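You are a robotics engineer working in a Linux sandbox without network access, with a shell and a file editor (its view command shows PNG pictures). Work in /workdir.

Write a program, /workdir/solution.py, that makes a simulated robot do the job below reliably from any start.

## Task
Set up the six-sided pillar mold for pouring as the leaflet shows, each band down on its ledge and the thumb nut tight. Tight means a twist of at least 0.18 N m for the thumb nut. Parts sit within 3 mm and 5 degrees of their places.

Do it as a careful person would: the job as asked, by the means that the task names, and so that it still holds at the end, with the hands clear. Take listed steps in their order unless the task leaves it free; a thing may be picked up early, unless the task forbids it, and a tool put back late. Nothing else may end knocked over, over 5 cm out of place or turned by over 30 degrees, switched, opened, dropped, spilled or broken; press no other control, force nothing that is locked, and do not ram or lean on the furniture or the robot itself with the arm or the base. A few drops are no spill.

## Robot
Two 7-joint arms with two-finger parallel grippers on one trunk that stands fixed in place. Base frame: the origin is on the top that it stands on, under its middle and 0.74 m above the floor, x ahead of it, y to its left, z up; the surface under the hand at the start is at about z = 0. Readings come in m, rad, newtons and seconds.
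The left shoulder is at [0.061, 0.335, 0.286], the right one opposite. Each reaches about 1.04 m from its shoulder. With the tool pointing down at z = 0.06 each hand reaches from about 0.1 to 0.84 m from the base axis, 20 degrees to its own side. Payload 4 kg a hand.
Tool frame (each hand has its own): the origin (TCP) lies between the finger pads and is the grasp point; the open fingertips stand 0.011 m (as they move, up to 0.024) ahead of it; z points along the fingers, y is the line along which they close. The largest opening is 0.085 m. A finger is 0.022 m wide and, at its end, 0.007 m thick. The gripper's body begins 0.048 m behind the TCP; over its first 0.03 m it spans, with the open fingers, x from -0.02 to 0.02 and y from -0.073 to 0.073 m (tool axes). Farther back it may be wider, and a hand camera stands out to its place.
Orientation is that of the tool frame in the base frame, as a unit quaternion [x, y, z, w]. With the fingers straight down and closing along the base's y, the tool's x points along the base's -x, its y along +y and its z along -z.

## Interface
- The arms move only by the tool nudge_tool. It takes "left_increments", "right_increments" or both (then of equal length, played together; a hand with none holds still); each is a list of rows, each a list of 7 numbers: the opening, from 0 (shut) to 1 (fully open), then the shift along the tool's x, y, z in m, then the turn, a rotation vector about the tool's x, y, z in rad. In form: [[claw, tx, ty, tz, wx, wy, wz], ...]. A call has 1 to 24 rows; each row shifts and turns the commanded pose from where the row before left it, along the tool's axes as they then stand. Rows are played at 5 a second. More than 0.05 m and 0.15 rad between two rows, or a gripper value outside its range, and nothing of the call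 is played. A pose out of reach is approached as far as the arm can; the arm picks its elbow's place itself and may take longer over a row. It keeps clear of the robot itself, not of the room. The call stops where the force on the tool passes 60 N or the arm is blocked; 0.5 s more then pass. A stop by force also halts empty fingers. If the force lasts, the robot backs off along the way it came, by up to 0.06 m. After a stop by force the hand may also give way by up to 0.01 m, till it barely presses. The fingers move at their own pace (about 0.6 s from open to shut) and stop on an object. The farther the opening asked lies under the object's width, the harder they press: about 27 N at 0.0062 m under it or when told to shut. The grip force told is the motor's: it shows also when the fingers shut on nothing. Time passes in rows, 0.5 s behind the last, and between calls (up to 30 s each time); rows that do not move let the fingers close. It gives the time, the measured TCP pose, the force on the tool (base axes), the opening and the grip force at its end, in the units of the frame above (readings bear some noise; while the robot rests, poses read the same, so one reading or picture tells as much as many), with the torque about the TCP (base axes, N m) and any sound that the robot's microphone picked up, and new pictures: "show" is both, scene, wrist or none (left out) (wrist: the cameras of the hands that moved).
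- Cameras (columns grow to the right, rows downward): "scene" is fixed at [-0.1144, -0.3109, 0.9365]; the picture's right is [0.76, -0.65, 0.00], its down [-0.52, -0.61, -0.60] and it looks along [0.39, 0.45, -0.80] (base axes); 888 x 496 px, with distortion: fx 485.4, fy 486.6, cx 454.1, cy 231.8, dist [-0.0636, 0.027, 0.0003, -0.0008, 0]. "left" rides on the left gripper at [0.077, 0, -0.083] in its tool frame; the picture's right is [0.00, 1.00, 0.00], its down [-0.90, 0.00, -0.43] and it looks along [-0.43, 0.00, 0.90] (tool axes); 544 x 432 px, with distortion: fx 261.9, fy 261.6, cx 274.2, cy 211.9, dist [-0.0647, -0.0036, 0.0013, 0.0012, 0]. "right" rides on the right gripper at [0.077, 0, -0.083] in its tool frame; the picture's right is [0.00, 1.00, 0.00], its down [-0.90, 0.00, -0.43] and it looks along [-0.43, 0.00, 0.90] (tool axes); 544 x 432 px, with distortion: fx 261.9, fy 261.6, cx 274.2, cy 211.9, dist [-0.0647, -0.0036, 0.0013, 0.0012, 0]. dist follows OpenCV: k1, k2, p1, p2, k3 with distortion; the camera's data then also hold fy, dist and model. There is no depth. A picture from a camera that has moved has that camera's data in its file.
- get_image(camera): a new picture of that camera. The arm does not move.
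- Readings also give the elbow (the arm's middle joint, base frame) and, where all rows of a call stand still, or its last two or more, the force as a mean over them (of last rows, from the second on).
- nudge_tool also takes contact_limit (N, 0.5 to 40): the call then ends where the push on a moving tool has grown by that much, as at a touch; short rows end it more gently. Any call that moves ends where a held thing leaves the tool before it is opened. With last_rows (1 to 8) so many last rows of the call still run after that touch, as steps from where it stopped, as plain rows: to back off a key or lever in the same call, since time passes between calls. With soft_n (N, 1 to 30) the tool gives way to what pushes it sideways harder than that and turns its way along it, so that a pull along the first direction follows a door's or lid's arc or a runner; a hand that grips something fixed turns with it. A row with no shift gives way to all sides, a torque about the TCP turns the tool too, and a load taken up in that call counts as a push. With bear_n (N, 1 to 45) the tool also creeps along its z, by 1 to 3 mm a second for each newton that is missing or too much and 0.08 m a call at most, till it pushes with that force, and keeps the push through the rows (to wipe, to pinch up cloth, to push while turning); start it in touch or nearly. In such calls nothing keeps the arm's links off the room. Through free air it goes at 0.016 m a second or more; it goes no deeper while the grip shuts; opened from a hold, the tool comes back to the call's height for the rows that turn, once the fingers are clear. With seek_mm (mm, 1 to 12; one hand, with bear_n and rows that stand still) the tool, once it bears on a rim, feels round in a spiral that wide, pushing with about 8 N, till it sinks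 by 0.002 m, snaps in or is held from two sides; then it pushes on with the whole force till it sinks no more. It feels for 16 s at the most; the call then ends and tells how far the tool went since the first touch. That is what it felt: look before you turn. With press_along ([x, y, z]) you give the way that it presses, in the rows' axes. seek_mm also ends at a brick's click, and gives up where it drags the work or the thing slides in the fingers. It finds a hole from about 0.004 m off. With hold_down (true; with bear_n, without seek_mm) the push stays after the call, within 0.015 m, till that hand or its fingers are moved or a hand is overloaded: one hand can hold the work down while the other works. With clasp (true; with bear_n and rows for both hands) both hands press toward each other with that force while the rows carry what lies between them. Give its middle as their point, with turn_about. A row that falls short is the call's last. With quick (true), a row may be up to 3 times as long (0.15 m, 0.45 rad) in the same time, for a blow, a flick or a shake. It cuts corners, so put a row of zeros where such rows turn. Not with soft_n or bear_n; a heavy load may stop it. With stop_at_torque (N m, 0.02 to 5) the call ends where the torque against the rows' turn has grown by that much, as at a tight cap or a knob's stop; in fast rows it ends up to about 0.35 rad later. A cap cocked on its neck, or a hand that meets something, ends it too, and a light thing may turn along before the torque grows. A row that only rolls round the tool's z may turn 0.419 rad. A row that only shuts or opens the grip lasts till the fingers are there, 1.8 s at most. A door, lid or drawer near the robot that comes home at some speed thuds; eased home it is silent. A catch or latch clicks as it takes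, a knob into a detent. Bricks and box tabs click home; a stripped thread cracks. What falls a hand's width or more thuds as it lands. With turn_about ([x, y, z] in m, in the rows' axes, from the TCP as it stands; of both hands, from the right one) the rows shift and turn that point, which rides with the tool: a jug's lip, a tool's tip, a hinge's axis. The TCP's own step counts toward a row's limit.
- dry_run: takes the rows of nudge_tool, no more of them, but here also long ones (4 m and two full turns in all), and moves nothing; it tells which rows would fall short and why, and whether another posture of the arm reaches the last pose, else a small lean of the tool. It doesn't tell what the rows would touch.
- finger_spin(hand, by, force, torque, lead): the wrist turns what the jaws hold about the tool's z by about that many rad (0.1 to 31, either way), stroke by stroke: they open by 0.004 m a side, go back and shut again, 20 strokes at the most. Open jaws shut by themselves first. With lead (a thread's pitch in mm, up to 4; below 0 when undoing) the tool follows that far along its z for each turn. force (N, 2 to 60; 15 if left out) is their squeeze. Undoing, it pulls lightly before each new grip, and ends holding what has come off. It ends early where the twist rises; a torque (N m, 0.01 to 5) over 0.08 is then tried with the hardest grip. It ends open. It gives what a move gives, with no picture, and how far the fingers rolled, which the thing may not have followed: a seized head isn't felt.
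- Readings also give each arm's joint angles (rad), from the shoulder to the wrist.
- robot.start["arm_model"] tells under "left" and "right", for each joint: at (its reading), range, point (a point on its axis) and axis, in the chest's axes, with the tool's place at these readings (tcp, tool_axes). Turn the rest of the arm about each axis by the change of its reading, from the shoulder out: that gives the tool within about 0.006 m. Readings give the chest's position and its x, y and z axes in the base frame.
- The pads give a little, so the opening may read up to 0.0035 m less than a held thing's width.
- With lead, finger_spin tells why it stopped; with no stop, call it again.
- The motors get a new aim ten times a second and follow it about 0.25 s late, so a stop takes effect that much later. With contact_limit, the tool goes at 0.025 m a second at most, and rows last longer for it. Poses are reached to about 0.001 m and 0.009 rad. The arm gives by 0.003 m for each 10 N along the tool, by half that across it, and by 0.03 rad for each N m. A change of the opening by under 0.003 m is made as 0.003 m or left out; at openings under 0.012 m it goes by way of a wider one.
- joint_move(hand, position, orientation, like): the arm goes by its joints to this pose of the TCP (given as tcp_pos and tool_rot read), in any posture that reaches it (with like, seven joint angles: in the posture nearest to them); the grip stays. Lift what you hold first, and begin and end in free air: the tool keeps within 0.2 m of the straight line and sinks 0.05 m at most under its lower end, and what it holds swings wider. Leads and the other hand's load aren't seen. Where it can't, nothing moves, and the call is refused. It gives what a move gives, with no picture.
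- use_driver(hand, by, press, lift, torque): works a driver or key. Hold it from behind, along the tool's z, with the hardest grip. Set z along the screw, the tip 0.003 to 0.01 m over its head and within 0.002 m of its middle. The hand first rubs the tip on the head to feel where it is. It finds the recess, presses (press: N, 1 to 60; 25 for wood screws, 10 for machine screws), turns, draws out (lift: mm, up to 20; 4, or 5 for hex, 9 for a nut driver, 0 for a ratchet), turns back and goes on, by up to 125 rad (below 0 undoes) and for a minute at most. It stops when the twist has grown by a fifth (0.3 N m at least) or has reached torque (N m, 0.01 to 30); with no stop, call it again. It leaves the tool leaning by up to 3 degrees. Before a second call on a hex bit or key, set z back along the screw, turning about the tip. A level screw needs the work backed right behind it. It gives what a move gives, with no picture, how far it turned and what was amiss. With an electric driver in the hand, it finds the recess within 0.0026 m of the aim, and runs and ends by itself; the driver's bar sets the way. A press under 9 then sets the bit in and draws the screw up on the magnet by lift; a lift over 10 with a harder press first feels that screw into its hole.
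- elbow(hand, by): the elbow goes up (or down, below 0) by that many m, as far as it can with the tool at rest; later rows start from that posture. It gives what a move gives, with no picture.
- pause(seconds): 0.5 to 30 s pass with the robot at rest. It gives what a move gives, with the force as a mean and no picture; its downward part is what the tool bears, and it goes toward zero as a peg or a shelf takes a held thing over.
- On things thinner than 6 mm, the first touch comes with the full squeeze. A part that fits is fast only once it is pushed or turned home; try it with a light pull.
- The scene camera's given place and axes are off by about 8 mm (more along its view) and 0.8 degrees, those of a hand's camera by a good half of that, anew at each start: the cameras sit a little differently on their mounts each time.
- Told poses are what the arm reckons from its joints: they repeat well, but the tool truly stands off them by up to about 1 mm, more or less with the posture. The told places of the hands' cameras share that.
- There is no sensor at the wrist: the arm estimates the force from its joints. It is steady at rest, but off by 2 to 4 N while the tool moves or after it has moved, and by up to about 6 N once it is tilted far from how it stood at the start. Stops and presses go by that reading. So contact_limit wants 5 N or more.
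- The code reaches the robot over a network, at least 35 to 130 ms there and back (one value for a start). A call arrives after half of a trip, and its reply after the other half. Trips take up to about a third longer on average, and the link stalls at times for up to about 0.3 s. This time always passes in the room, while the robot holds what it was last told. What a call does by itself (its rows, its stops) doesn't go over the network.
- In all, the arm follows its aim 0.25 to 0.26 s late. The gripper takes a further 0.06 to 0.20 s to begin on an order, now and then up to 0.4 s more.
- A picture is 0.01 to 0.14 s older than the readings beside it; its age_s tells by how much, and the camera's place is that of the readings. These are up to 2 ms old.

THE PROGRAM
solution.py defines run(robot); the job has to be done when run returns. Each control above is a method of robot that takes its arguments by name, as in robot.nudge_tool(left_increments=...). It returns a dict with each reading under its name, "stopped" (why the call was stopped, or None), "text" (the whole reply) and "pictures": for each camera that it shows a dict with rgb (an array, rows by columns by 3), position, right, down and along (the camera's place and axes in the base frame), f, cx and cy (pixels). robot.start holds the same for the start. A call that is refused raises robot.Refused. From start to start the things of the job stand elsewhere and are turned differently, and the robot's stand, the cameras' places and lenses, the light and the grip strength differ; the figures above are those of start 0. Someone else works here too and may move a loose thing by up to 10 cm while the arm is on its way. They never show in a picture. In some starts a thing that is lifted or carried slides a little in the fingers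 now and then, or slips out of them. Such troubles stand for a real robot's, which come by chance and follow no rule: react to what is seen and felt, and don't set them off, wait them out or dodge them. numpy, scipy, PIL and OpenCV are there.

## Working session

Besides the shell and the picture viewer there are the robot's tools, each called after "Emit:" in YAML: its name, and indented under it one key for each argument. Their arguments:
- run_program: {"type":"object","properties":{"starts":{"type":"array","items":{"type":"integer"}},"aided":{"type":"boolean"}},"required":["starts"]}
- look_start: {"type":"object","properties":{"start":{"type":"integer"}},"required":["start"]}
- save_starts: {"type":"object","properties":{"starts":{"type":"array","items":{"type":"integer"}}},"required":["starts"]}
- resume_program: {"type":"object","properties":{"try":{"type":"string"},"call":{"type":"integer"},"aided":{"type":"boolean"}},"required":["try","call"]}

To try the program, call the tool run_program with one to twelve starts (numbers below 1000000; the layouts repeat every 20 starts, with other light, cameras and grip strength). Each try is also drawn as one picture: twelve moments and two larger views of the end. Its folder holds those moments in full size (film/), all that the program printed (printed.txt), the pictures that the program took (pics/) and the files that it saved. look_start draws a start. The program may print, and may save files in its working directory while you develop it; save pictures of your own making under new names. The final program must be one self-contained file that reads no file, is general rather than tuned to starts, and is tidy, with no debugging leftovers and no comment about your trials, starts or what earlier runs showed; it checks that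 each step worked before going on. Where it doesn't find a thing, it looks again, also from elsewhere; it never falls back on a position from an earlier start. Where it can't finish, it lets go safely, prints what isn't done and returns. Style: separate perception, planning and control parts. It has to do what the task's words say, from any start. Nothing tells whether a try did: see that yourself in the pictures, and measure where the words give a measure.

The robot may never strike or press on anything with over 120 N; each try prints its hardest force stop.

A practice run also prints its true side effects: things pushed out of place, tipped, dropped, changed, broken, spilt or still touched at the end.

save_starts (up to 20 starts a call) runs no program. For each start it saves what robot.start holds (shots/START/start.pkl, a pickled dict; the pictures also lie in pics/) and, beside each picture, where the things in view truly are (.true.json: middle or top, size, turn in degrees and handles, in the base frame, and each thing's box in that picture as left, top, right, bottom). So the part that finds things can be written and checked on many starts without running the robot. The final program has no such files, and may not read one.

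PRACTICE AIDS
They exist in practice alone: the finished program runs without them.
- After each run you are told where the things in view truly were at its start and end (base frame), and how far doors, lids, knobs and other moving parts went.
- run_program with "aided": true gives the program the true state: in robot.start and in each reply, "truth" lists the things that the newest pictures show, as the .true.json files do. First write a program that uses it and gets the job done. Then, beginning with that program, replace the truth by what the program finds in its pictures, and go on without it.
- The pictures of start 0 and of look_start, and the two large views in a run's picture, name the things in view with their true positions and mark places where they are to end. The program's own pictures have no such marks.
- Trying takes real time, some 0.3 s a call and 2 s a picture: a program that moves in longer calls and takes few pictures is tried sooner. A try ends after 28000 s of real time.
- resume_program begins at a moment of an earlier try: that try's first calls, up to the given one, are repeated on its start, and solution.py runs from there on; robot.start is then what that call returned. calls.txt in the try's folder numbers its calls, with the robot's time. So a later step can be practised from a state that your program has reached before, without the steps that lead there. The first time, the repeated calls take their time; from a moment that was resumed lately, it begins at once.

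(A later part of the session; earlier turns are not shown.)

```bash
cd /workdir; cat src/40_planning.py
```

```text
# ======================================================================================
# Planning
# ======================================================================================

HEADROOM = 0.155    # whatever travels sideways stays this high, above all loose parts
MORE_HEIGHTS = (0.0, 0.05, 0.10, 0.16, 0.22)
STRADDLE = 0.0125   # an opening that passes the pin
ROOM = 0.004        # the least gap to keep from things


class Arm:
    """The reach of one arm, taken as a shoulder, a raised elbow and a wrist."""

    NEAREST, FARTHEST = 0.255, 0.720
    MOST_TWIST, MOST_BEND = 2.6, 1.9
    EASY_JOINTS = np.array([0.0, -0.25, 0.0, 1.9, 0.0, 1.5, 0.0])    # elbow up, fingers down

    def __init__(self, start, side):
        self.model = model = start["arm_model"][side]
        self.chest = placed(start["chest position"], start["chest axes"])
        points = np.array(model["point"])
        self.side = side
        self.outward = 1.0 if side == "left" else -1.0
        self.shoulder = apply(self.chest, points[1])
        self.upper, self.fore = norm(points[3] - points[1]), norm(points[5] - points[3])
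        self.hand = norm(model["tcp"] - points[5])
        self.pedestal = post(0.058, self.shoulder[2] + 0.06, 0.0, *self.shoulder[:2])
        self.rest = tool_pose((0.35, 0.51 * self.outward, 0.42), 0.5 * self.outward)

    def tool_at(self, joints):
        T = self.chest
        for point, axis, change in zip(self.model["point"], self.model["axis"], joints - self.model["at"]):
            T = T @ shift(*point) @ pose(rotvec=change * np.array(axis)) @ inverse(shift(*point))
        return T @ placed(self.model["tcp"], self.model["tool_axes"])

    def way_to_ease(self, joints):
        """Postures that bring the elbow up, and the tool poses that then swing the wrist through straight."""
        bent, over = (np.array([*self.EASY_JOINTS[:4], joints[4] / 2, bend, joints[6] / 2])
                      for bend in (np.copysign(0.7, joints[5]), 0.7))
        swing = [*np.linspace(bent, over, 16), *np.linspace(over, self.EASY_JOINTS, 24)[1:]]
        return np.linspace(joints, bent, 4)[1:], [self.tool_at(posture) for posture in swing]

    def wrist(self, T):
        return T[..., :3, 3] - self.hand * T[..., :3, 2]

    def elbow(self, T):
        span = self.wrist(T) - self.shoulder
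        length, ahead = norm(span)[..., None], unit(span)
        along = (self.upper ** 2 - self.fore ** 2 + length ** 2) / (2 * length)
        rise = np.sqrt(np.maximum(self.upper ** 2 - along ** 2, 0))
        return self.shoulder + along * ahead + rise * unit(UP - ahead * ahead[..., 2:])

    def bearing(self, T):
        span = self.wrist(T) - self.shoulder
        return np.arctan2(span[..., 1], span[..., 0])

    def strain(self, T, with_twist=True):
        """Near 0 for an easy pose, over 1 for one that is out of reach."""
        span, y, z = self.wrist(T) - self.shoulder, T[..., :3, 1], T[..., :3, 2]
        forearm, across = unit(self.wrist(T) - self.elbow(T)), unit(np.cross(span, UP))
        sideways, straightness = dot(across, z), dot(forearm, z)
        untwisted = across - (sideways / (1 + straightness))[..., None] * (forearm + z)
        twist = np.arctan2(dot(np.cross(untwisted, y), z), dot(untwisted, y))
        stretch = (2 * norm(span) - self.NEAREST - self.FARTHEST) / (self.FARTHEST - self.NEAREST)
        return np.max([np.abs(stretch), np.arccos(np.clip(straightness, -1, 1)) / self.MOST_BEND,
                       with_twist * (np.abs(twist) + 1.5 * np.abs(sideways)) / self.MOST_TWIST], axis=0)

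    def eased(self, T, elbow_ahead=False):
        """The pose moved level, to or from the shoulder, until it is well in reach."""
        span = self.wrist(T) - self.shoulder
        least = max((self.NEAREST + 0.01) ** 2 - span[2] ** 2,
                    elbow_ahead * (self.fore ** 2 - (span[2] - self.upper) ** 2), 0.01)
        most = max((self.FARTHEST - 0.015) ** 2 - span[2] ** 2, least)
        radius = norm(span[:2])
        return shift(*span[:2] * (np.clip(radius, least ** 0.5, most ** 0.5) / radius - 1)) @ T

    def balls(self, poses):
        """Balls along the forearm and the upper arm's far half, for each pose."""
        elbow, wrist = self.elbow(poses), self.wrist(poses)
        centres = [elbow + t * (wrist - elbow) for t in np.linspace(0, 1, 6)]
        centres += [elbow + t * (self.shoulder - elbow) for t in (0.17, 0.33, 0.5)]
        return np.stack(centres, 1), np.full(len(centres), 0.062)

    def blocks(self, T, elbow):
        """This arm as an obstacle to the other."""
        return [self.pedestal, rod(self.shoulder, elbow, 0.06), rod(elbow, self.wrist(T), 0.06),
                rod(self.wrist(T), T[:3, 3], 0.06), Block(T, 0.07, 0.035, 0.045, -0.2, 0.0)]


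def clearance(centres, radii, blocks):
    """The least gap between balls and blocks, for each pose."""
    gaps = [np.min(block.distance(centres) - radii, axis=-1) for block in blocks]
    return np.min(gaps, axis=0) if gaps else np.full(len(centres), np.inf)


def hand_clearance(arm, poses, opening, blocks, load=None):
    """The least gap of the arm, its hand and its load to the blocks, for each pose."""
    poses = np.reshape(poses, (-1, 4, 4))
    pads, rest = hand_balls(round(opening, 3))
    balls = np.concatenate([pads, rest])
    if load:
        points = apply(load.T, load.kind.solid.sample(0.015)[0])
        balls = np.concatenate([balls, np.pad(points, ((0, 0), (0, 1)))])
    return np.min([clearance(apply(poses, balls[:, :3]), balls[:, 3], blocks + [arm.pedestal]),
                   clearance(*arm.balls(poses), blocks),
                   np.min(apply(poses, rest[:, :3])[..., 2] - rest[:, 3], axis=-1)], axis=0)


def lowest_point(T, opening, load=None):
    balls = np.concatenate(hand_balls(round(opening, 3)))
    low = np.min(apply(T, balls[:, :3])[:, 2] - balls[:, 3])
    return min(low, apply(T @ load.T, load.kind.solid.triangles)[..., 2].min()) if load else low


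def plan_route(arm, start, twist, goal, opening, blocks, load=None):
    """Poses that lead up from the start, across and down to the goal, or None.

    The hand turns the way round that its wrist allows: twist is how far it is turned now.
    """
    ends = np.array([tool_angles(start), tool_angles(goal)])
    twist += wrap(ends[0, 0] - arm.bearing(start) - twist)
    swing = wrap(arm.bearing(goal) - arm.bearing(start))
    ends[1, 0] = ends[0, 0] + swing + wrap(ends[1, 0] - arm.bearing(goal)) - twist
    at_ends = hand_clearance(arm, [start, goal], opening, blocks, load).min()
    detours = [[]] + [[(x, y * arm.outward)] for x, y in ((0.33, 0.10), (0.27, 0.0), (0.45, 0.15), (0.36, 0.30))]
    best, best_gap = None, 0.0
    variants = itertools.product((0.0, 0.04), (1.0, 0.4), detours, (True, False), MORE_HEIGHTS)
    for step_ahead, lean, detour, elbow_ahead, more in variants:
        first, last = ends * (1, lean, lean)
        least = HEADROOM - min(lowest_point(tool_pose((0, 0, 0), *angles), opening, load) for angles in (first, last))
        heights = [max(T[2, 3], least + more) for T in (start, goal)]
        corners = np.array([(start[0, 3] + step_ahead, start[1, 3], heights[0]),
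                            *[(*xy, max(heights)) for xy in detour], (*goal[:2, 3], heights[1])])
        lengths = np.concatenate([[0], np.cumsum(norm(np.diff(corners, axis=0)) + 1e-6)])
        count = int(max(lengths[-1] / 0.035, np.abs(last - first).sum() / 0.13)) + 2
        across = [arm.eased(tool_pose([np.interp(t * lengths[-1], lengths, c) for c in corners.T],
                                      *(first + t * (last - first))), elbow_ahead)
                  for t in np.linspace(0, 1, count)]
        route = [T for A, B in zip([start] + across, across + [goal]) if max(gap(A, B)) > 1e-4 for T in line(A, B)]
        if not route:
            return [goal]
        if arm.strain(np.array(route), False).max() > max(1.0, arm.strain(start, False)) + 0.01:
            continue
        gaps = hand_clearance(arm, route, opening, blocks, load)
        room = np.minimum(*[at_ends + 0.3 * norm(np.array(route)[:, :3, 3] - T[:3, 3]) for T in (start, goal)])
        if np.all(gaps >= np.minimum(0.03, room - 0.002)):
            return route
        if gaps.min() > best_gap:
            best, best_gap = route, gaps.min()
    return best


def survey_poses(arm, round_number):
    """Poses high over the table from which the hand's camera sees its half of the work; others each round."""
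    places = [(0.36, 0.38, 90), (0.56, 0.34, 90), (0.56, 0.10, 60), (0.40, 0.14, 20), (0.21, 0.06, 0),
              (0.36, 0.20, -100), (0.55, 0.02, -110)]
    dx, dy, turned = ((0, 0, 0), (-0.04, 0.06, -25), (0.03, 0.03, 20), (-0.02, -0.04, 10))[round_number % 4]
    poses = [tool_pose((x + dx, (y + dy) * arm.outward, 0.35), (yaw + turned) * arm.outward * DEG)
             for x, y, yaw in places]
    return [T for T in map(arm.eased, poses) if hand_clearance(arm, T, OPEN, MAST)[0] > 0.02]


def raised(T, height):
    return shift(z=height) @ T


def drawn_out(T, opening, height):
    """The tool pose moved up, in the plane of its pads, until the whole hand is over a height."""
    way = UP - T[:3, 1] * T[2, 1]
    return shift(*way / way[2] * max(0.0, height - lowest_point(T, opening))) @ T


def tool_at_rest(load, spot):
    """The tool pose that sets a held part on the table, or as near to it as the fingertips allow."""
    T = spot @ inverse(load.T)
    return raised(T, max(0.0, 0.001 - lowest_point(T, load.hold.width)))


@dataclass(eq=False)
class Grasp:
    """A way to take a thing: which arm, how the thing will sit in the tool, how wide to open, what gap to keep."""

    arm: Arm
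    load: Thing
    opening: float
    room: float

    @property
    def thing(self):
        return self.load.origin

    @property
    def pick(self):
        return self.thing.T @ inverse(self.load.T)

    @property
    def near(self):
        """The pose from which the open fingers come down."""
        return drawn_out(self.pick, self.opening, self.thing.top + 0.015)

    @property
    def overlook(self):
        """A pose over all parts from which the camera sees the thing and what is round it."""
        yaw, tilt, _ = tool_angles(self.pick)
        T = tool_pose(self.pick[:3, 3], yaw, np.clip(tilt, -25 * DEG, 25 * DEG))
        return self.arm.eased(raised(T, max(HEADROOM, self.thing.top + 0.03) + 0.01 - lowest_point(T, OPEN)))

    def would_pinch(self, other):
        """Whether the pads would shut on another thing as well."""
        pads = hand_balls(round(self.load.hold.width, 3))[0]
        return clearance(apply(self.pick, pads[None, :, :3]), pads[:, 3], other.blocks)[0] < 0.0025


def awkwardness(T):
    """The cost of a tool pose that leans, or whose fingers close along a slant."""
    lean = lean_of(T @ FINGERS_DOWN)
    return 4 * lean + 2 * lean ** 2 + 4 * abs(T[2, 1])


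class Planner:
    """Chooses grasps, seats, resting spots and viewpoints that the arms reach freely."""

    TILTS = np.array([0, 8, -8, 16, -16, 24, -24, 36, -36, 46, -46, -58]) * DEG
    ROUGH_TILTS = np.arange(-72, 73, 12) * DEG
    MOST_SLANT = 0.55       # of the line along which the fingers close
    MOST_HOVER = 0.008      # of a part that is let go because the fingertips have reached the table
    TURNING = 20.0          # the cost of each quarter turn that a part still needs

    def __init__(self, arms, scene):
        self.arms, self.scene = arms, scene
        self.shunned = []   # tool poses that did not work out

    def obstacles(self, arm, things=None):
        other, = [each for each in self.arms if each is not arm]
        unseen = [] if self.scene.leaflet else [Block(np.eye(4), 2.0, 2.0, 0.0, 0.0, 0.29)]
        things = self.scene.things if things is None else things
        return (MAST + unseen + other.blocks(other.rest, other.elbow(other.rest))
                + [block for thing in things for block in thing.blocks])

    def misgiving(self, arm, poses):
        """The cost of going again where it did not work out."""
        return 3 * sum(any(np.all(np.less(gap(failed, T), (0.03, 0.1))) for T in poses)
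                       for each, failed in self.shunned if each is arm)

    def effort(self, arm, poses):
        """The cost of standing at these poses; infinite if one is out of reach."""
        strain = arm.strain(np.array(poses)).max()
        return np.inf if strain > 1 else strain ** 6 + awkwardness(poses[0]) + self.misgiving(arm, poses)

    def crowding(self, arm, poses, opening, blocks, least=ROOM):
        """The cost of passing close to things; infinite if it is too close."""
        room = hand_clearance(arm, poses, opening, blocks).min()
        return np.inf if room < least else 2 * max(0.0, 1 - room / 0.02) ** 2

    def seats(self, kind):
        """The poses, in the foot's frame, in which a part is at home."""
        halves = [part for part in self.scene.built if part.kind is HALF]
        if kind is HALF and halves:
            yaws = [SIXTH * round(yaw_of(halves[0].T) / SIXTH) + np.pi]
        else:
            yaws = np.arange(6) * SIXTH
        centre = self.scene.pin_tip[:2] if kind in (SEAL, CAP, NUT) else (0, 0)
        return [shift(*centre, kind.seat) @ turn(yaw) for yaw in yaws]

    def over_mold(self, kind):
        """The height of a part's underside at which it clears what is built."""
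        return max(kind.entry, 0.142 if self.scene.built else 0.0) + 0.014

    def leaves_room(self, kind, seat):
        """Whether a seat suits the next step: a hand has to get at the place opposite the first half."""
        if kind is not HALF or any(part.kind is HALF for part in self.scene.built):
            return True
        for sixth, arm, yaw in itertools.product((3, 2, 4), self.arms, (0.0, np.pi)):
            wall, blocks = self.scene.foot.T @ seat @ turn(sixth * SIXTH), self.obstacles(arm, self.scene.screens)
            low = tool_pose(apply(wall, HALF.holds[0].point), yaw_of(wall) + yaw)
            poses = [low, raised(low, self.over_mold(HALF) - HALF.seat)]
            if self.effort(arm, poses) + self.crowding(arm, poses, STRADDLE, blocks) < np.inf:
                return True
        return False

    def seat_for(self, arm, load):
        """(cost, seat) of the easiest way to put a held part in."""
        kind, scene, options = load.kind, self.scene, []
        for seat in self.seats(kind) if load.hold.true else []:
            poses = [scene.foot.T @ raised(seat, height - kind.seat) @ inverse(load.T)
                     for height in np.linspace(kind.release, self.over_mold(kind), 4)]
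            if lean_of(poses[0] @ FINGERS_DOWN) <= kind.most_tilt + 3 * DEG:
                options.append((self.effort(arm, poses), seat, poses))
        best, blocks = (np.inf, None), [block for part in scene.mold for block in part.blocks]
        for cost, seat, poses in sorted(options, key=cost_of):
            if (cost < best[0] and hand_clearance(arm, poses, load.hold.width, blocks).min() > 0
                    and self.leaves_room(kind, seat)):
                others = [thing for thing in scene.screens + scene.loose if thing is not load.origin]
                cost += self.crowding(arm, poses, load.hold.let_go_opening, self.obstacles(arm, others))
                best = min(best, (cost, seat), key=cost_of)
        return best

    def grips(self, thing, rough):
        """(cost, hold, tool pose) for each way to lay the pads on a thing; if rough, also off-centre or less deep."""
        kind, tilts, offsets = thing.kind, self.TILTS, [(0.0, PAD_DEPTH)]
        holds = [replace(hold, true=False) for hold in kind.holds + kind.makeshifts] if rough else kind.holds
        if rough:
            tilts, offsets = self.ROUGH_TILTS, list(itertools.product((0.0, 0.007, -0.007), (PAD_DEPTH, 0.004)))
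        for hold, side, tilt, (aside, depth) in itertools.product(holds, (1, -1), tilts, offsets):
            x, y, z = side * thing.T[:3, :3] @ hold.closing
            if abs(z) > self.MOST_SLANT:
                continue
            T = tool_pose(apply(thing.T, hold.point), np.arctan2(x, -y), tilt, -np.arcsin(z))
            deep = T @ shift(aside, 0, depth - fingertip(hold.width))
            T = drawn_out(deep, hold.width, 0.0028)
            short = gap(T, deep)[0] + PAD_DEPTH - depth
            pads, links = hand_balls(round(hold.width + 0.012, 3))
            balls = np.concatenate([pads, links]) if rough else links
            if short < 0.0095 and clearance(apply(T, balls[None, :, :3]), balls[:, 3], thing.blocks) > 0.001:
                yield hold.cost + 100 * (short + abs(aside)), hold, T

    def grasps(self, thing, rough=False):
        """(cost, grasp) for each way in which an arm reaches a thing, cheapest first."""
        found, margins = [], ((0.008, 0.0),) if rough else ((0.024, 0.0), (0.012, 0.5))
        for (cost, hold, T), arm, (margin, haste) in itertools.product(self.grips(thing, rough), self.arms, margins):
            load = Thing(thing.kind, inverse(T) @ thing.T, hold, thing)
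            grasp = Grasp(arm, load, min(OPEN, hold.width + margin), 0.001 if rough else ROOM)
            found.append((cost + haste + self.effort(arm, [T, grasp.near]), grasp))
        return sorted((option for option in found if option[0] < np.inf), key=cost_of)

    def approach(self, grasp):
        """The cost of how closely the open hand passes other things on its way to a grasp."""
        others = [thing for thing in self.scene.things if thing is not grasp.thing]
        if any(grasp.would_pinch(other) for other in others if other.kind is grasp.thing.kind):
            return np.inf
        arm, blocks = grasp.arm, self.obstacles(grasp.arm, others)
        above = arm.eased(drawn_out(grasp.near, OPEN, HEADROOM))
        poses = line(above, grasp.near) + line(grasp.near, grasp.pick, 0.015)
        return (self.crowding(arm, poses, grasp.opening, blocks, grasp.room) + self.misgiving(arm, [grasp.overlook])
                + self.crowding(arm, [grasp.overlook, above, raised(above, 0.08)], OPEN, blocks))

    def cheapest(self, things, onward, at_least=lambda load: 0.0, rough=False):
        """The best grasp of one of these things, given what onward(arm, load) says the rest will cost; or None."""
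        best = (np.inf, None)
        options = [(cost + at_least(grasp.load), cost, grasp)
                   for thing in things for cost, grasp in self.grasps(thing, rough)]
        for bound, cost, grasp in sorted(options, key=cost_of):
            if bound >= best[0]:
                break
            crowding = self.approach(grasp)
            if bound + crowding < best[0]:
                best = min(best, (cost + crowding + onward(grasp.arm, grasp.load)[0], grasp), key=cost_of)
        return best[1]

    def setting_down(self, load):
        """The least that it costs to set a held part down."""
        return min((cost for cost, _ in self.stances(load)), default=np.inf) + 0.8

    def grasp_for(self, things):
        """The best grasp of one of these things: to put it in, to turn it, or to get it out of a tight place."""
        return (self.cheapest(things, self.seat_for) or self.cheapest(things, self.spot_for, self.setting_down)
                or self.cheapest(things, self.any_spot, self.setting_down))

    def rough_grasp_for(self, things):
        """A grasp that just gets one of these things out from against something, or None."""
        def onward(arm, load):
            return 0.0 if self.any_spot(arm, load)[1] is not None else np.inf, None

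        return self.cheapest(things, onward, rough=True)

    def grasp_to_free(self, things, find_grasp):
        """A grasp of a loose part without which a grasp of these things would be found, or None."""
        def distance(other):
            return min(norm(other.middle - thing.middle) for thing in things)

        gone = []
        for other in sorted((other for other in self.scene.loose if other not in things), key=distance)[:3]:
            gone.append(other)
            with self.scene.supposing(gone, []):
                freed = distance(other) < 0.3 and find_grasp(things)
            if freed:
                return self.cheapest([other], self.any_spot, self.setting_down)
        return None

    def next_grasp(self, things):
        """The grasp that brings one of these things nearer to its seat, or None."""
        return (self.grasp_for(things) or self.grasp_to_free(things, self.grasp_for)
                or self.rough_grasp_for(things) or self.grasp_to_free(things, self.rough_grasp_for))

    def grasp_to_push(self, band):
        """The easiest grasp of a band at its seat, or None."""
        return self.cheapest([band], lambda arm, load: (0.0 if load.hold.true else np.inf, None))

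    def grasp_to_turn(self, nut):
        """The easiest upright grasp of the nut on the mold, or None."""
        others = self.scene.screens + self.scene.loose
        upright = [grasp for _, grasp in self.grasps(Thing(NUT, shift(*nut.T[:3, 3])))
                   if lean_of(grasp.pick @ FINGERS_DOWN) < DEG]
        return next((grasp for grasp in upright
                     if self.crowding(grasp.arm, [grasp.pick], OPEN, self.obstacles(grasp.arm, others)) < np.inf), None)

    def spots(self, load):
        """Free places on the table before the robot, the roomiest first."""
        grid = np.array(list(itertools.product(np.arange(0.2, 0.63, 0.03), np.arange(-0.36, 0.37, 0.03), [0.005])))
        blocks = self.obstacles(self.arms[0], [thing for thing in self.scene.things if thing is not load.origin])
        room = clearance(grid[:, None], 0.0, blocks)
        merit = np.minimum(room, 0.11) - 0.15 * norm(grid[:, :2] - (0.36, 0.0))
        spots = []
        for i in np.argsort(-merit):
            if room[i] > 0.06 and all(norm(grid[i, :2] - spot) > 0.05 for spot in spots):
                spots.append(grid[i, :2])
        return spots

    def stances(self, load):
        """(cost, rest) for the ways in which the hand can leave a held part on the table, cheapest first."""
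        links, found = hand_balls(round(load.hold.width, 3))[1], []
        for rest in load.kind.rests:
            options = []
            for T in (rest @ twin for twin in load.kind.twins):
                tool = tool_at_rest(load, T)
                hover = gap(tool @ load.T, T)[0]
                if (abs(tool[2, 1]) < self.MOST_SLANT and tool[2, 2] < 0.1 and hover < self.MOST_HOVER
                        and np.min(apply(tool, links[:, :3])[:, 2] - links[:, 3]) > 0.006):
                    options.append((awkwardness(tool) + 300 * hover + self.TURNING * quarter_turns(T), T))
            found += [min(options, key=cost_of)] if options else []
        return sorted(found, key=cost_of)

    def leads_on(self, thing):
        """Whether a part that was set down could next be put in, or be turned nearer to upright."""
        def onward(grasp):
            if quarter_turns(thing.T):
                return any(quarter_turns(T) < quarter_turns(thing.T) for _, T in self.stances(grasp.load))
            return self.seat_for(grasp.arm, grasp.load)[1] is not None

        return any(onward(grasp) and self.approach(grasp) < np.inf for _, grasp in self.grasps(thing))

    def placings(self, arm, load, stance):
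        """(cost, pose) for the easiest ways to set a held part down so, at one free place after another."""
        blocks = self.obstacles(arm, [thing for thing in self.scene.things if thing is not load.origin])
        for spot in self.spots(load):
            options = []
            for yaw in np.arange(12) * SIXTH / 2:
                T = shift(*spot) @ turn(yaw) @ stance
                poses = [raised(tool_at_rest(load, T), height) for height in (0.0, 0.05, 0.1)]
                options.append((self.effort(arm, poses[:2]), T, poses))
            for cost, T, poses in sorted(options, key=cost_of)[:4]:
                if cost < np.inf and hand_clearance(arm, poses[0], load.hold.width, blocks, load)[0] > 0.004:
                    cost += self.crowding(arm, poses, load.hold.let_go_opening, blocks)
                    if cost < np.inf:
                        yield cost, T

    def spot_for(self, arm, load):
        """(cost, pose) of a rest on the table from which a held part can be taken anew and brought on."""
        for _, stance in self.stances(load):
            for cost, T in itertools.islice(self.placings(arm, load, stance), 5):
                thing = Thing(load.kind, T)
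                with self.scene.supposing([load.origin], [thing]):
                    if self.leads_on(thing):
                        return cost + self.TURNING * quarter_turns(T), T
        return np.inf, None

    def any_spot(self, arm, load):
        """(cost, pose) of some rest on the table for a held part."""
        return next(((cost + self.TURNING * quarter_turns(T), T) for _, stance in self.stances(load)
                     for cost, T in self.placings(arm, load, stance)), (np.inf, None))

    def views(self, arm, point, height, count, yaw_now):
        """Up to count poses from which a hand's camera sees a point from different sides."""
        bearing, blocks, options = arm.bearing(tool_pose(point, 0.0)), self.obstacles(arm), []
        for twist in np.linspace(-2.2, 2.2, 11):
            for level, tilt in itertools.product(np.arange(height, max(height, 0.19) + 0.02, 0.04), (0.2, 0.0, -0.25)):
                T = tool_pose(point, bearing + twist, tilt) @ shift(z=-(level - point[2]) / np.cos(tilt))
                if gap(T, arm.eased(T))[0] < 0.05:
                    T = arm.eased(T)
                if arm.strain(T) < 1 and hand_clearance(arm, T, OPEN, blocks)[0] > 0.025:
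                    options.append((twist, T))
                    break
        chosen, now = [], wrap(yaw_now - bearing)
        while options and len(chosen) < count:
            apart = [min([abs(twist - other) for other, _ in chosen] + [0.7 * count]) for twist, _ in options]
            chosen.append(options.pop(np.argmax(np.array(apart) - [0.1 * abs(twist - now) for twist, _ in options])))
            now = chosen[-1][0]
        return [T for _, T in chosen]

    def push_on_seal(self, tilts, heights):
        """(arm, turn of the tool) for fingertips that straddle the pin and follow it down between two heights."""
        others, options = self.scene.screens + self.scene.loose + [self.scene.foot], []
        pin = self.scene.mold[1].blocks
        for arm, tilt, yaw in itertools.product(self.arms, tilts, np.arange(24) * SIXTH / 4):
            R = tool_pose((0, 0, 0), yaw, tilt)
            poses = [self.fingers_on_pin(R, height) for height in np.linspace(min(heights), 0.175, 6)]
            options.append((self.effort(arm, poses), arm, R, poses))
        best = (np.inf, None, None)
        for cost, arm, R, poses in sorted(options, key=cost_of):
            if cost < best[0] and hand_clearance(arm, poses, STRADDLE, pin).min() > 0.002:
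                cost += self.crowding(arm, poses, STRADDLE, self.obstacles(arm, others))
                best = min(best, (cost, arm, R), key=cost_of)
        return best[1:]

    def fingers_on_pin(self, R, height):
        """The tool pose, turned as R, whose fingertips' lowest part is on the pin's axis at a height."""
        corner = (PAD_HALF_WIDTH * np.clip(-10 * R[2, 0], -1, 1), 0.0, fingertip(STRADDLE))
        axis = apply(self.scene.foot.T, (*self.scene.pin_tip[:2], height))
        return shift(*axis - apply(R, corner)) @ R
```

```bash
cd /workdir; sed -n 1,340p src/50_control.py
```

```text
# ======================================================================================
# Control
# ======================================================================================

CLOSE_BESIDE = np.array([(0.0, 0.0)] + [(radius * np.cos(a), radius * np.sin(a))
                                        for radius in (0.001, 0.002) for a in np.array([0, 3, 1, 4, 2, 5]) * SIXTH])


class Setback(Exception):
    """A move did not work out. The job goes on from what the cameras then show."""


class Missed(Setback):
    """A hand does not get to a pose, though nothing has stopped it."""


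class Hand:
    """Moves one arm and reads its sensors."""

    def __init__(self, robot, readings, arm, mount):
        self.robot, self.readings, self.arm, self.mount = robot, readings, arm, mount
        self.side = arm.side
        self.asked = OPEN   # the opening that the rows carry
        self.load = None

    def reading(self, name):
        return np.array(self.readings[f"{self.side}_{name}"])

    @property
    def pose(self):
        return pose(self.reading("tcp_pos"), Rotation.from_quat(self.reading("tool_rot")).as_rotvec())

    @property
    def opening(self):
        return float(self.reading("opening"))

    @property
    def joints(self):
        return self.reading("joint angles")

    @property
    def twist(self):
        return -self.arm.outward * (self.joints[6] + self.joints[4] * np.cos(self.joints[5]))

    @property
    def load_height(self):
        return (self.pose @ self.load.T)[2, 3]

    def call(self, control, **arguments):
        try:
            reply = getattr(self.robot, control)(**arguments)
        except self.robot.Refused as refusal:
            raise Setback(f"{control} was refused: {refusal}")
        self.readings.update(reply)
        return reply

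    def play(self, steps, **options):
        """Plays steps given in the tool's frame, up to a stop. Returns the last reply."""
        rows = [[self.asked / OPEN, *map(float, step[:3, 3]), *map(float, rotvec_of(step))] for step in steps]
        for first in range(0, len(rows), 24):
            reply = self.call("nudge_tool", **{f"{self.side}_increments": rows[first:first + 24]}, **options)
            if reply["stopped"]:
                break
        return reply

    def follow(self, poses, **options):
        """Goes through poses. Returns why it was stopped, if it was."""
        return self.play([inverse(A) @ B for A, B in zip([self.pose] + poses, poses)], **options)["stopped"]

    def travel(self, poses):
        stopped = self.follow(poses)
        if stopped:
            raise Setback(f"the {self.side} hand was stopped: {stopped}")

    def settle(self, goal, within=0.3 * MM):
        """Goes straight to a pose close by and corrects what is left of the error."""
        for _ in range(4):
            distance, angle = gap(self.pose, goal)
            if distance + 0.08 * angle < within + 0.15 * MM:
                break
            self.travel(line(self.pose, goal, 0.025, 0.1))
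        distance, angle = gap(self.pose, goal)
        if distance > within + 2 * MM or angle > 3 * DEG:
            raise Missed(f"the {self.side} hand did not get to its place")

    def feel(self, goal, force):
        """Goes straight towards a pose until something resists with a force."""
        for _ in range(4):
            before = self.pose
            stopped = self.follow(line(before, goal, 0.005, 0.05), contact_limit=force)
            if not stopped or gap(before, self.pose)[0] < 2.5 * MM or gap(self.pose, goal)[0] < 3.5 * MM:
                break

    def bear_down(self, force, circling=0.0):
        """Presses straight down with a force, and meanwhile goes round a small level circle."""
        turns = np.linspace(0, 4 * np.pi, 13)
        path = [shift(circling * np.cos(a), circling * np.sin(a)) @ self.pose for a in turns] + [self.pose]
        self.follow(path, bear_n=force, press_along=[float(x) for x in -self.pose[2, :3]])

    def lift(self, height):
        if height > 0:
            self.follow(line(self.pose, raised(self.pose, height), 0.015))

    def grip(self, opening):
        self.asked = opening
        self.play([np.eye(4)] * 2)

    def raise_elbow(self):
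        if norm(self.arm.elbow(self.pose) - self.reading("elbow")) > 0.1:
            self.call("elbow", hand=self.side, by=0.3)

    def take_posture(self, joints):
        T = self.arm.tool_at(joints)
        self.call("joint_move", hand=self.side, position=T[:3, 3].tolist(),
                  orientation=Rotation.from_matrix(T[:3, :3]).as_quat().tolist(), like=joints.tolist())

    def look(self):
        reply = self.play([np.eye(4)], show="wrist")
        return Picture(reply["pictures"][self.side], self.pose, self.mount, self.opening, self.load)

    def try_twist(self, angle):
        """Shuts the open fingers, rolls them and opens them again. Returns the torque that the opening relieves.

        The reading's own error changes only while the arm moves, so it drops out of this difference.
        """
        opening = self.asked
        self.grip(0.0)
        self.play([turn(angle / 2)] * 2)
        loaded = self.reading("torque")[2]
        self.grip(opening)
        return loaded - self.reading("torque")[2]


class Crew:
    """Both hands, of which one works while the other waits out of the way, and their cameras."""

    def __init__(self, robot):
        self.scene, readings = Scene(), dict(robot.start)
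        arms = [Arm(robot.start, side) for side in ("left", "right")]
        self.hands = {arm: Hand(robot, readings, arm, self.scene.mounts[arm.side]) for arm in arms}
        self.planner = Planner(arms, self.scene)
        self.hand = None
        self.surveys = 0

    @property
    def holder(self):
        return next((hand for hand in self.hands.values() if hand.load), None)

    def go(self, goal):
        """Takes the working hand to a pose by a free way."""
        hand = self.hand
        if not hand.load:
            self.untangle()
        other, = [each for each in self.hands.values() if each is not hand]
        blocks = self.planner.obstacles(hand.arm) + other.arm.blocks(other.pose, other.reading("elbow"))
        route = plan_route(hand.arm, hand.pose, hand.twist, goal, max(hand.opening, hand.asked), blocks, hand.load)
        try:
            if route is None:
                raise Missed(f"the {hand.side} hand has no free way")
            hand.travel(route)
            hand.raise_elbow()
            hand.settle(goal, 3 * MM)
        except Setback:
            self.planner.shunned.append((hand.arm, goal))
            raise

    def back_off(self):
        """Draws the working hand straight up, clear of all parts."""
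        hand = self.hand
        if hand:
            if not hand.load and hand.opening < STRADDLE:
                hand.grip(STRADDLE)
            hand.lift(HEADROOM - lowest_point(hand.pose, hand.opening, hand.load))
            if not hand.load:
                hand.asked = OPEN

    def untangle(self):
        """If the working arm's shoulder or wrist has turned over, takes it back to an easy posture."""
        hand = self.hand
        if hand and np.any(np.abs(hand.joints[[0, 2, 4]]) > (2.4, 2.4, 2.0)):
            hand.lift(0.33 - hand.pose[2, 3])
            postures, poses = hand.arm.way_to_ease(hand.joints)
            whole = [*map(hand.arm.tool_at, postures), *poses]
            if hand_clearance(hand.arm, whole, OPEN, self.planner.obstacles(hand.arm), hand.load).min() > 0.02:
                with suppress(Setback):
                    for joints in postures:
                        hand.take_posture(joints)
                    hand.travel(line(hand.pose, poses[0]) + poses[1:])

    def park(self):
        if self.hand:
            self.go(self.hand.arm.rest)
            self.hand = None

    def use(self, arm):
        if self.hand is not self.hands[arm]:
            self.park()
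        self.hand = self.hands[arm]
        return self.hand

    def get_ready(self):
        for hand in self.hands.values():
            hand.lift(0.35 - hand.pose[2, 3])
        for hand in sorted(self.hands.values(), key=lambda hand: -abs(hand.pose[1, 3])):
            self.use(hand.arm)
        self.park()

    def look_from(self, arm, poses):
        """Pictures from those of the poses that the hand gets to."""
        pictures = []
        for T in poses:
            hand = self.use(arm)
            try:
                self.go(raised(T, lowest_point(T, OPEN) - lowest_point(T, OPEN, hand.load)))
                pictures.append(hand.look())
            except Missed as setback:
                print(f"Leaving out a view: {setback}.")
        return pictures

    def look_at(self, point, height, count):
        """Pictures of a point from different sides, by the working hand or else by the other."""
        arms = sorted(self.hands, key=lambda arm: self.hands[arm] is not self.hand)
        views = {arm: self.planner.views(arm, point, height, count, tool_angles(self.hands[arm].pose)[0])
                 for arm in arms}
        arm = max(arms, key=lambda arm: len(views[arm]))
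        return self.look_from(arm, views[arm])

    def look_round(self):
        """Pictures of the whole table, each time from other places."""
        self.surveys += 1
        return [picture for arm in self.hands for picture in self.look_from(arm, survey_poses(arm, self.surveys - 1))]


class Job(Crew):
    """The steps of the leaflet, each checked before the next begins."""

    MOVES, SURVEYS = 30, 4  # allowed for each step
    TWIST_ASKED = 0.30      # N m
    TWIST_NEEDED = 0.25     # the task's 0.18 and twice the scatter of a reading

    def __init__(self, robot):
        super().__init__(robot)
        self.placed = None      # the seat of a part that was left on the mold but is not yet checked
        self.lost_at = None     # where a part was last seen
        self.regrip = False     # whether the held part has to be set down and taken anew
        self.pushes = 0         # how often the band that was last taken has been pushed on the mold
        self.twist = 0.0        # the last that the nut was measured to take

    def run(self):
        try:
            self.get_ready()
            self.build()
        except Setback as setback:
            print(f"Giving up: {setback}.")
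        finally:
            self.withdraw()
        left = ORDER[len(self.scene.built):]
        print("Not done: " + ", ".join(kind.name for kind in left) if left else "The mold is set up.")

    def build(self):
        moves, surveys = Counter(), Counter()
        while len(self.scene.built) < len(ORDER):
            step, surveys_before = len(self.scene.built), self.surveys
            if moves[step] >= self.MOVES or surveys[step] > self.SURVEYS:
                raise Setback(f"the {ORDER[step].name} could not be built in")
            try:
                self.next_move(ORDER[step])
            except Setback as setback:
                print(f"Setback: {setback}.")
                self.regrip |= isinstance(setback, Missed)
                self.back_off()
                self.untangle()
            moves[step] += 1
            surveys[step] += self.surveys - surveys_before

    def next_move(self, kind):
        """Makes the one move that brings a step forward from the state that it is in."""
        if not self.scene.foot:
            self.survey()
        elif self.holder:
            self.deliver(kind)
        elif self.placed is not None:
            self.inspect(kind)
        elif self.lost_at is not None:
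            self.search()
        elif self.scene.loose_of(kind):
            self.take(kind)
        else:
            self.survey()

    def withdraw(self):
        """Puts down what is still held and takes the hands away."""
        for _ in range(4):
            try:
                if self.holder:
                    self.use(self.holder.arm)
                    self.set_down(None)
                return self.park()
            except Setback:
                self.back_off()

    # ---- Finding things ----

    @property
    def missing(self):
        """The kinds of the parts whose places are not known."""
        kinds = Counter(ORDER[len(self.scene.built) + bool(self.holder or self.placed is not None):])
        return list((kinds - Counter(thing.kind for thing in self.scene.loose)).elements())

    def survey(self):
        """Looks over the whole table for the leaflet, the foot and the parts that are still loose."""
        scene = self.scene
        pictures = self.look_round()
        if not pictures:
            raise Setback("the hands do not get over the table")
        if not scene.leaflet:
            scene.find_leaflet(pictures)
        scene.find_foot(pictures)
        if not scene.foot:
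            raise Setback("the foot is not to be seen")
        if scene.calibrated:
            scene.drop_strays(pictures, scene.TABLE)
        else:
            for arm in reversed(self.hands):
                pictures += self.look_from(arm, self.planner.views(arm, scene.foot.middle, 0.2, 3, 0.0))
            scene.calibrate(pictures)
            scene.find_standing(pictures, self.missing)
            scene.adjust(pictures, [scene.foot] + [thing for thing in scene.loose if thing.kind is not HALF])
        self.gather(pictures, scene.TABLE)

    def lose(self, point, message):
        self.lost_at = point
        raise Setback(message)

    def lose_track(self, thing, how):
        """Stops trusting the place of a loose part."""
        self.scene.loose.remove(thing)
        self.lose(thing.middle, f"the {thing.kind.name} {how}")
```

```bash
cd /workdir; sed -n 340,660p src/50_control.py
```

```text
        self.lose(thing.middle, f"the {thing.kind.name} {how}")

    def search(self):
        """Looks for what is lost: in the mold, and round the place where it was last seen."""
        kind, pictures = ORDER[len(self.scene.built)], self.look_at_mold()
        self.check_halves(pictures)
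        thing = kind in self.missing and self.scene.find_fallen_in(pictures, kind)
        if thing:
            self.take_note(thing)
        point, self.lost_at = self.lost_at * (1, 1, 0), None
        pictures = self.look_at(point, 0.28, 4) if self.missing else []
        if pictures:
            self.scene.drop_strays(pictures, nearby(point, 0.18))
            self.gather(pictures, nearby(point, 0.25))

    def gather(self, pictures, area):
        """Looks from close by at whatever may be a missing part in pictures of an area."""
        for kind in self.missing:
            seen = self.scene.find_fallen(pictures, kind, area)[:3]
            thing = next(filter(None, map(self.look_closely, seen)), None)
            if thing:
                self.take_note(thing)

    def look_closely(self, seen):
        """The part as it truly lies where it seemed to be, or None."""
        with self.scene.supposing([], [seen]):
            pictures = self.look_at(seen.middle, seen.middle[2] + 0.05 + 0.9 * seen.kind.solid.size, 3)
        if not pictures:
            return None
        return next(iter(self.scene.find_fallen(pictures, seen.kind, nearby(seen.middle, 0.09))), None)

    def take_note(self, thing):
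        """Counts a part that was found as loose, unless it has fallen into its own place on the mold."""
        kind, scene = thing.kind, self.scene
        if kind is ORDER[len(scene.built)] and self.placed is None and not self.holder:
            for seat in self.planner.seats(kind):
                error = inverse(scene.foot.T @ seat) @ thing.T
                turned = wrap(yaw_of(error), kind.period) if kind.period else 0.0
                if (norm(error[:2, 3]) < 0.004 and lean_of(error) < 8 * DEG and abs(turned) < 8 * DEG
                        and (self.is_seated(kind, error) or kind in (SEAL, NUT) or self.may_push(kind))):
                    self.placed = seat
                    return
        scene.loose.append(thing)

    def look_at_mold(self):
        pictures = self.look_at(apply(self.scene.foot.T, (0, 0, 0.07)), 0.19, 2)
        self.track_foot(pictures)
        return pictures

    def track_foot(self, pictures):
        if not self.scene.track(pictures, self.scene.foot):
            self.scene.forget_foot()
            raise Setback("the foot is not where it was")

    def check_halves(self, pictures=None):
        """Until both bands hold them, makes sure that no half has been knocked or pulled out of the mold."""
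        scene, kinds = self.scene, [part.kind for part in self.scene.built]
        if HALF in kinds and NARROW_BAND not in kinds and not scene.check_halves(pictures or self.look_at_mold()):
            self.lose(scene.foot.middle, "a half has come out of the mold")

    # ---- Taking a part ----

    def hover_over(self, kind):
        """Brings a hand over a loose part of this kind, or over one in its way. Returns the grasp and a picture."""
        scene = self.scene
        for _ in range(4):
            things = scene.loose_of(kind)
            grasp = self.planner.next_grasp(things)
            if not grasp:
                self.lose_track(things[0], "is out of the hands' reach")
            hand, planned = self.use(grasp.arm), grasp.pick
            self.go(grasp.overlook)
            picture = hand.look()
            if not scene.look_for([picture], grasp.thing):
                self.lose_track(grasp.thing, "is not where it was")
            scene.check_round(picture, grasp.thing)
            if np.all(np.less(gap(planned, grasp.pick), (0.008, 8 * DEG))) and self.planner.approach(grasp) < np.inf:
                return grasp, picture
        self.lose_track(grasp.thing, "does not stay in its place")

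    def take(self, wanted):
        grasp, overview = self.hover_over(wanted)
        hand, thing, kind, scene = self.hand, grasp.thing, grasp.thing.kind, self.scene
        hand.grip(grasp.opening)
        self.go(grasp.near)
        picture = hand.look()
        if not scene.track([picture], thing):
            raise Setback(f"the {kind.name} does not show between the fingers")
        scene.track([picture, overview], thing)
        hand.settle(grasp.near)
        hand.feel(grasp.pick, 10)
        if hand.pose[2, 3] > grasp.pick[2, 3] + 2.5 * MM:
            self.planner.shunned.append((hand.arm, grasp.pick))
            raise Setback(f"the fingers met something above the {kind.name}")
        hand.settle(grasp.pick, 0.6 * MM)
        x, _, z = (inverse(hand.pose) @ grasp.pick)[:3, 3]
        hold = grasp.load.hold
        hand.grip(hold.grip_opening)
        if not hold.least_opening < hand.opening < hold.width + 0.004:
            self.planner.shunned.append((hand.arm, grasp.pick))
            hand.grip(grasp.opening)
            self.lose_track(thing, "is not between the fingers as it should be")
        scene.loose.remove(thing)
        hand.load = Thing(kind, shift(x, 0, z) @ grasp.load.T, hold, thing)
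        self.regrip, self.pushes = scene.is_on_foot(thing), 0
        hand.lift(HEADROOM - hand.load_height if self.regrip else 0.03)
        self.check_load()

    def check_load(self):
        """Looks how the part sits in the working hand. Returns the picture, and whether the part shows in it."""
        hand, load = self.hand, self.hand.load
        picture = hand.look()
        if hand.opening <= load.hold.least_opening:
            hand.load = None
            self.lose(apply(hand.pose, load.middle), f"the {load.kind.name} is not in the hand")
        return picture, self.scene.track_load(picture, load)

    def let_go(self):
        """Opens the fingers and draws them up clear."""
        hand, load = self.hand, self.hand.load
        thing, hand.load = Thing(load.kind, hand.pose @ load.T), None
        hand.grip(load.hold.let_go_opening)
        top = max(each.top for each in [thing] + self.scene.mold if norm((each.middle - thing.middle)[:2]) < 0.04)
        hand.follow(line(hand.pose, drawn_out(hand.pose, hand.opening, top + 0.015), 0.015))
        hand.asked = OPEN

    def set_down(self, spot):
        """Leaves the held part on the table in this pose, or else in any. Returns it as it should lie."""
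        hand, load = self.hand, self.hand.load
        spot = self.planner.any_spot(hand.arm, load)[1] if spot is None else spot
        if spot is None:
            raise Setback(f"there is no place for the {load.kind.name}")
        try:
            self.go(raised(tool_at_rest(load, spot), 0.03))
            self.check_load()
            goal = tool_at_rest(load, spot)
            hand.settle(raised(goal, 0.008), 0.6 * MM)
            hand.feel(raised(goal, -0.003), 8)
            if hand.pose[2, 3] > goal[2, 3] + 0.006:
                raise Setback(f"the {load.kind.name} met something above the table")
        except Setback:
            self.planner.shunned.append((hand.arm, tool_at_rest(load, spot)))
            raise
        self.let_go()
        return Thing(load.kind, spot)

    def put_aside(self, spot):
        """Sets the held part down, and looks how it has come to rest."""
        meant = self.set_down(spot)
        thing = self.look_closely(meant)
        if not thing:
            self.lose(meant.middle, f"the {meant.kind.name} is not where it was set down")
        self.scene.loose.append(thing)
        self.check_halves()

    # ---- Putting a part in ----

    def deliver(self, kind):
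        """Puts the held part in, or sets it down if it was only in the way or cannot go in as it is held."""
        hand = self.use(self.holder.arm)
        if hand.opening <= hand.load.hold.least_opening:
            self.check_load()
        if hand.load.kind is not kind:
            return self.put_aside(None)
        _, seat = self.planner.seat_for(hand.arm, hand.load)
        if seat is None or self.regrip:
            return self.put_aside(self.planner.spot_for(hand.arm, hand.load)[1])
        self.put_in(seat)
        self.placed = seat
        if kind is NUT:
            self.tighten()
        self.let_go()
        if kind is SEAL:
            self.press_seal()

    def tool_for(self, seat, height, aside=(0.0, 0.0)):
        """The tool pose that has the held part over its seat, with its underside at a height."""
        load = self.hand.load
        return self.scene.foot.T @ seat @ shift(*aside, height - load.kind.seat) @ inverse(load.T)

    def aim(self):
        """Measures the held part and the foot in one picture."""
        picture, seen = self.check_load()
        if not seen:
            self.regrip = True
            raise Setback(f"the {self.hand.load.kind.name} does not show between the fingers")
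        self.track_foot([picture])

    def put_in(self, seat):
        """Lowers the held part to where it is let go. If it meets a rim, it tries close beside."""
        hand, kind = self.hand, self.hand.load.kind
        outward = np.array([0.0, 0.004 if kind is HALF else 0.0])   # a half passes the seal's top at a distance
        self.go(self.tool_for(seat, self.planner.over_mold(kind), outward))
        self.aim()
        hand.settle(self.tool_for(seat, self.planner.over_mold(kind), outward), 0.8 * MM)
        for aside in CLOSE_BESIDE:
            hand.feel(self.tool_for(seat, kind.entry + 0.007, outward), 10)
            if hand.load_height > kind.entry + 0.013:
                self.regrip = True
                self.lose(self.scene.foot.middle, f"the {kind.name} is held up over the mold")
            self.aim()
            hand.settle(self.tool_for(seat, kind.entry + 0.005, outward + aside))
            if kind is HALF:
                hand.feel(self.tool_for(seat, 0.0355, outward + aside), 10)
                if hand.load_height < 0.038:
                    hand.feel(self.tool_for(seat, 0.0345, 0.15 * outward + aside), 10)
            if kind is not HALF or hand.load_height < 0.038:
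                hand.feel(self.tool_for(seat, kind.release - 0.002, 0.08 * outward + aside), kind.push)
            if hand.load_height < kind.release + kind.slack:
                return
            hand.lift(kind.entry + 0.007 - hand.load_height)
        self.regrip = True
        raise Setback(f"the {kind.name} does not go in")

    def press_seal(self):
        """Slides the seal down the pin: with level fingertips at first, then leaning past the pin's top."""
        home = SEAL.seat + 0.024
        for tilts, top, end in (((0.0,), 0.168, 0.105), ((-30 * DEG, 30 * DEG), 0.112, home)):
            arm, R = self.planner.push_on_seal(tilts, (top, end))
            if not arm:
                raise Setback("there is no way to push the seal")
            hand = self.use(arm)
            self.go(raised(self.planner.fingers_on_pin(R, 0.168), 0.02))
            self.scene.track([hand.look()], self.scene.foot)
            hand.grip(STRADDLE)
            hand.settle(self.planner.fingers_on_pin(R, 0.172))
            goal = self.planner.fingers_on_pin(R, end)
            for force, circling in ((25, 0.0012), (32, 0.0018), (40, 0.0022), (45, 0.0022), (45, 0.0015)):
                if end > home or hand.pose[2, 3] > goal[2, 3] + 0.015:
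                    hand.follow(line(hand.pose, raised(goal, -0.003), 0.004), contact_limit=25)
                if end == home and hand.pose[2, 3] < goal[2, 3] + 0.015:
                    hand.bear_down(force, circling)
                if hand.pose[2, 3] < goal[2, 3] + (0.002 if end == home else 0.006):
                    break
            hand.lift(0.012)
            hand.travel(line(hand.pose, self.planner.fingers_on_pin(R, 0.18), 0.02))
            hand.asked = OPEN

    def may_push(self, kind):
        return kind in (WIDE_BAND, NARROW_BAND) and self.pushes < 3

    def push_band(self, kind, seat, rise):
        """Takes hold of a band that has stuck so far over its ledge, and pushes it down."""
        self.pushes += 1
        grasp = self.planner.grasp_to_push(Thing(kind, self.scene.foot.T @ seat))
        if not grasp:
            raise Setback(f"there is no way to push the {kind.name}")
        hand, above = self.use(grasp.arm), drawn_out(grasp.pick, OPEN, HEADROOM)
        hand.asked = grasp.opening
        self.go(above)
        hand.settle(above)
        hand.feel(raised(grasp.pick, rise), 10)
        hand.grip(0.0)
        hand.feel(grasp.pick, 15)
        hand.bear_down(12 + 6 * self.pushes, 0.0005)
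        hand.grip(grasp.opening)
        self.back_off()

    def tighten(self):
        """Runs the nut between the fingers down, and measures the twist that it then takes."""
        hand, self.twist = self.hand, 0.0
        for _ in range(6):
            if hand.call("finger_spin", hand=hand.side, by=31, force=15, torque=self.TWIST_ASKED, lead=0.8)["stopped"]:
                break
        hand.grip(NUT.holds[0].let_go_opening)
        hand.play([turn(-0.12)] * 8)
        for _ in range(8):  # the pads take the knurl better at some angles than at others
            self.twist = max(self.twist, hand.try_twist(0.12))
            if self.twist >= self.TWIST_NEEDED:
                break
        print(f"Twist on the nut: {self.twist:.2f} N m.")

    def tighten_anew(self, nut):
        """Takes hold of the nut where it sits on the pin, and tightens it."""
        grasp = self.planner.grasp_to_turn(nut)
        if not grasp:
            raise Setback("there is no way to reach the thumb nut")
        hand = self.use(grasp.arm)
        self.go(grasp.near)
        hand.grip(grasp.opening)
        hand.feel(grasp.pick, 10)
        self.tighten()
        hand.grip(grasp.opening)
        self.back_off()

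    @staticmethod
    def is_seated(kind, error):
        """Whether a part that stands off its seat by this pose is in its place."""
        return lean_of(error) < kind.most_lean and error[2, 3] < kind.tolerance

    def inspect(self, kind):
        """Checks by sight that the part left on the mold sits in its place, and counts it as built in."""
        scene, seat, pictures = self.scene, self.placed, self.look_at_mold()
        part = scene.find_on_mold(pictures, kind, seat)
        if not part:
            self.placed = None
            self.lose(scene.foot.middle, f"the {kind.name} does not show on the mold")
        error = inverse(scene.foot.T @ seat) @ part.T
        doubtful = (kind is NUT and self.twist < self.TWIST_NEEDED
                    or self.may_push(kind) and not self.pushes and error[2, 3] > 1.5 * MM)
        if self.is_seated(kind, error) and not doubtful:
            self.placed = None
            scene.built.append(Thing(kind, seat @ shift(*error[:2, 3]) @ turn(yaw_of(error))))
            self.check_halves(pictures)
        elif kind is NUT and lean_of(error) < NUT.most_lean:
            self.tighten_anew(part)
        elif kind is SEAL:
            self.press_seal()
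        elif self.may_push(kind):
            self.push_band(kind, seat, error[2, 3])
        else:
            self.placed = None
            self.lose(scene.foot.middle, f"the {kind.name} is not seated")


def run(robot):
    Job(robot).run()
```

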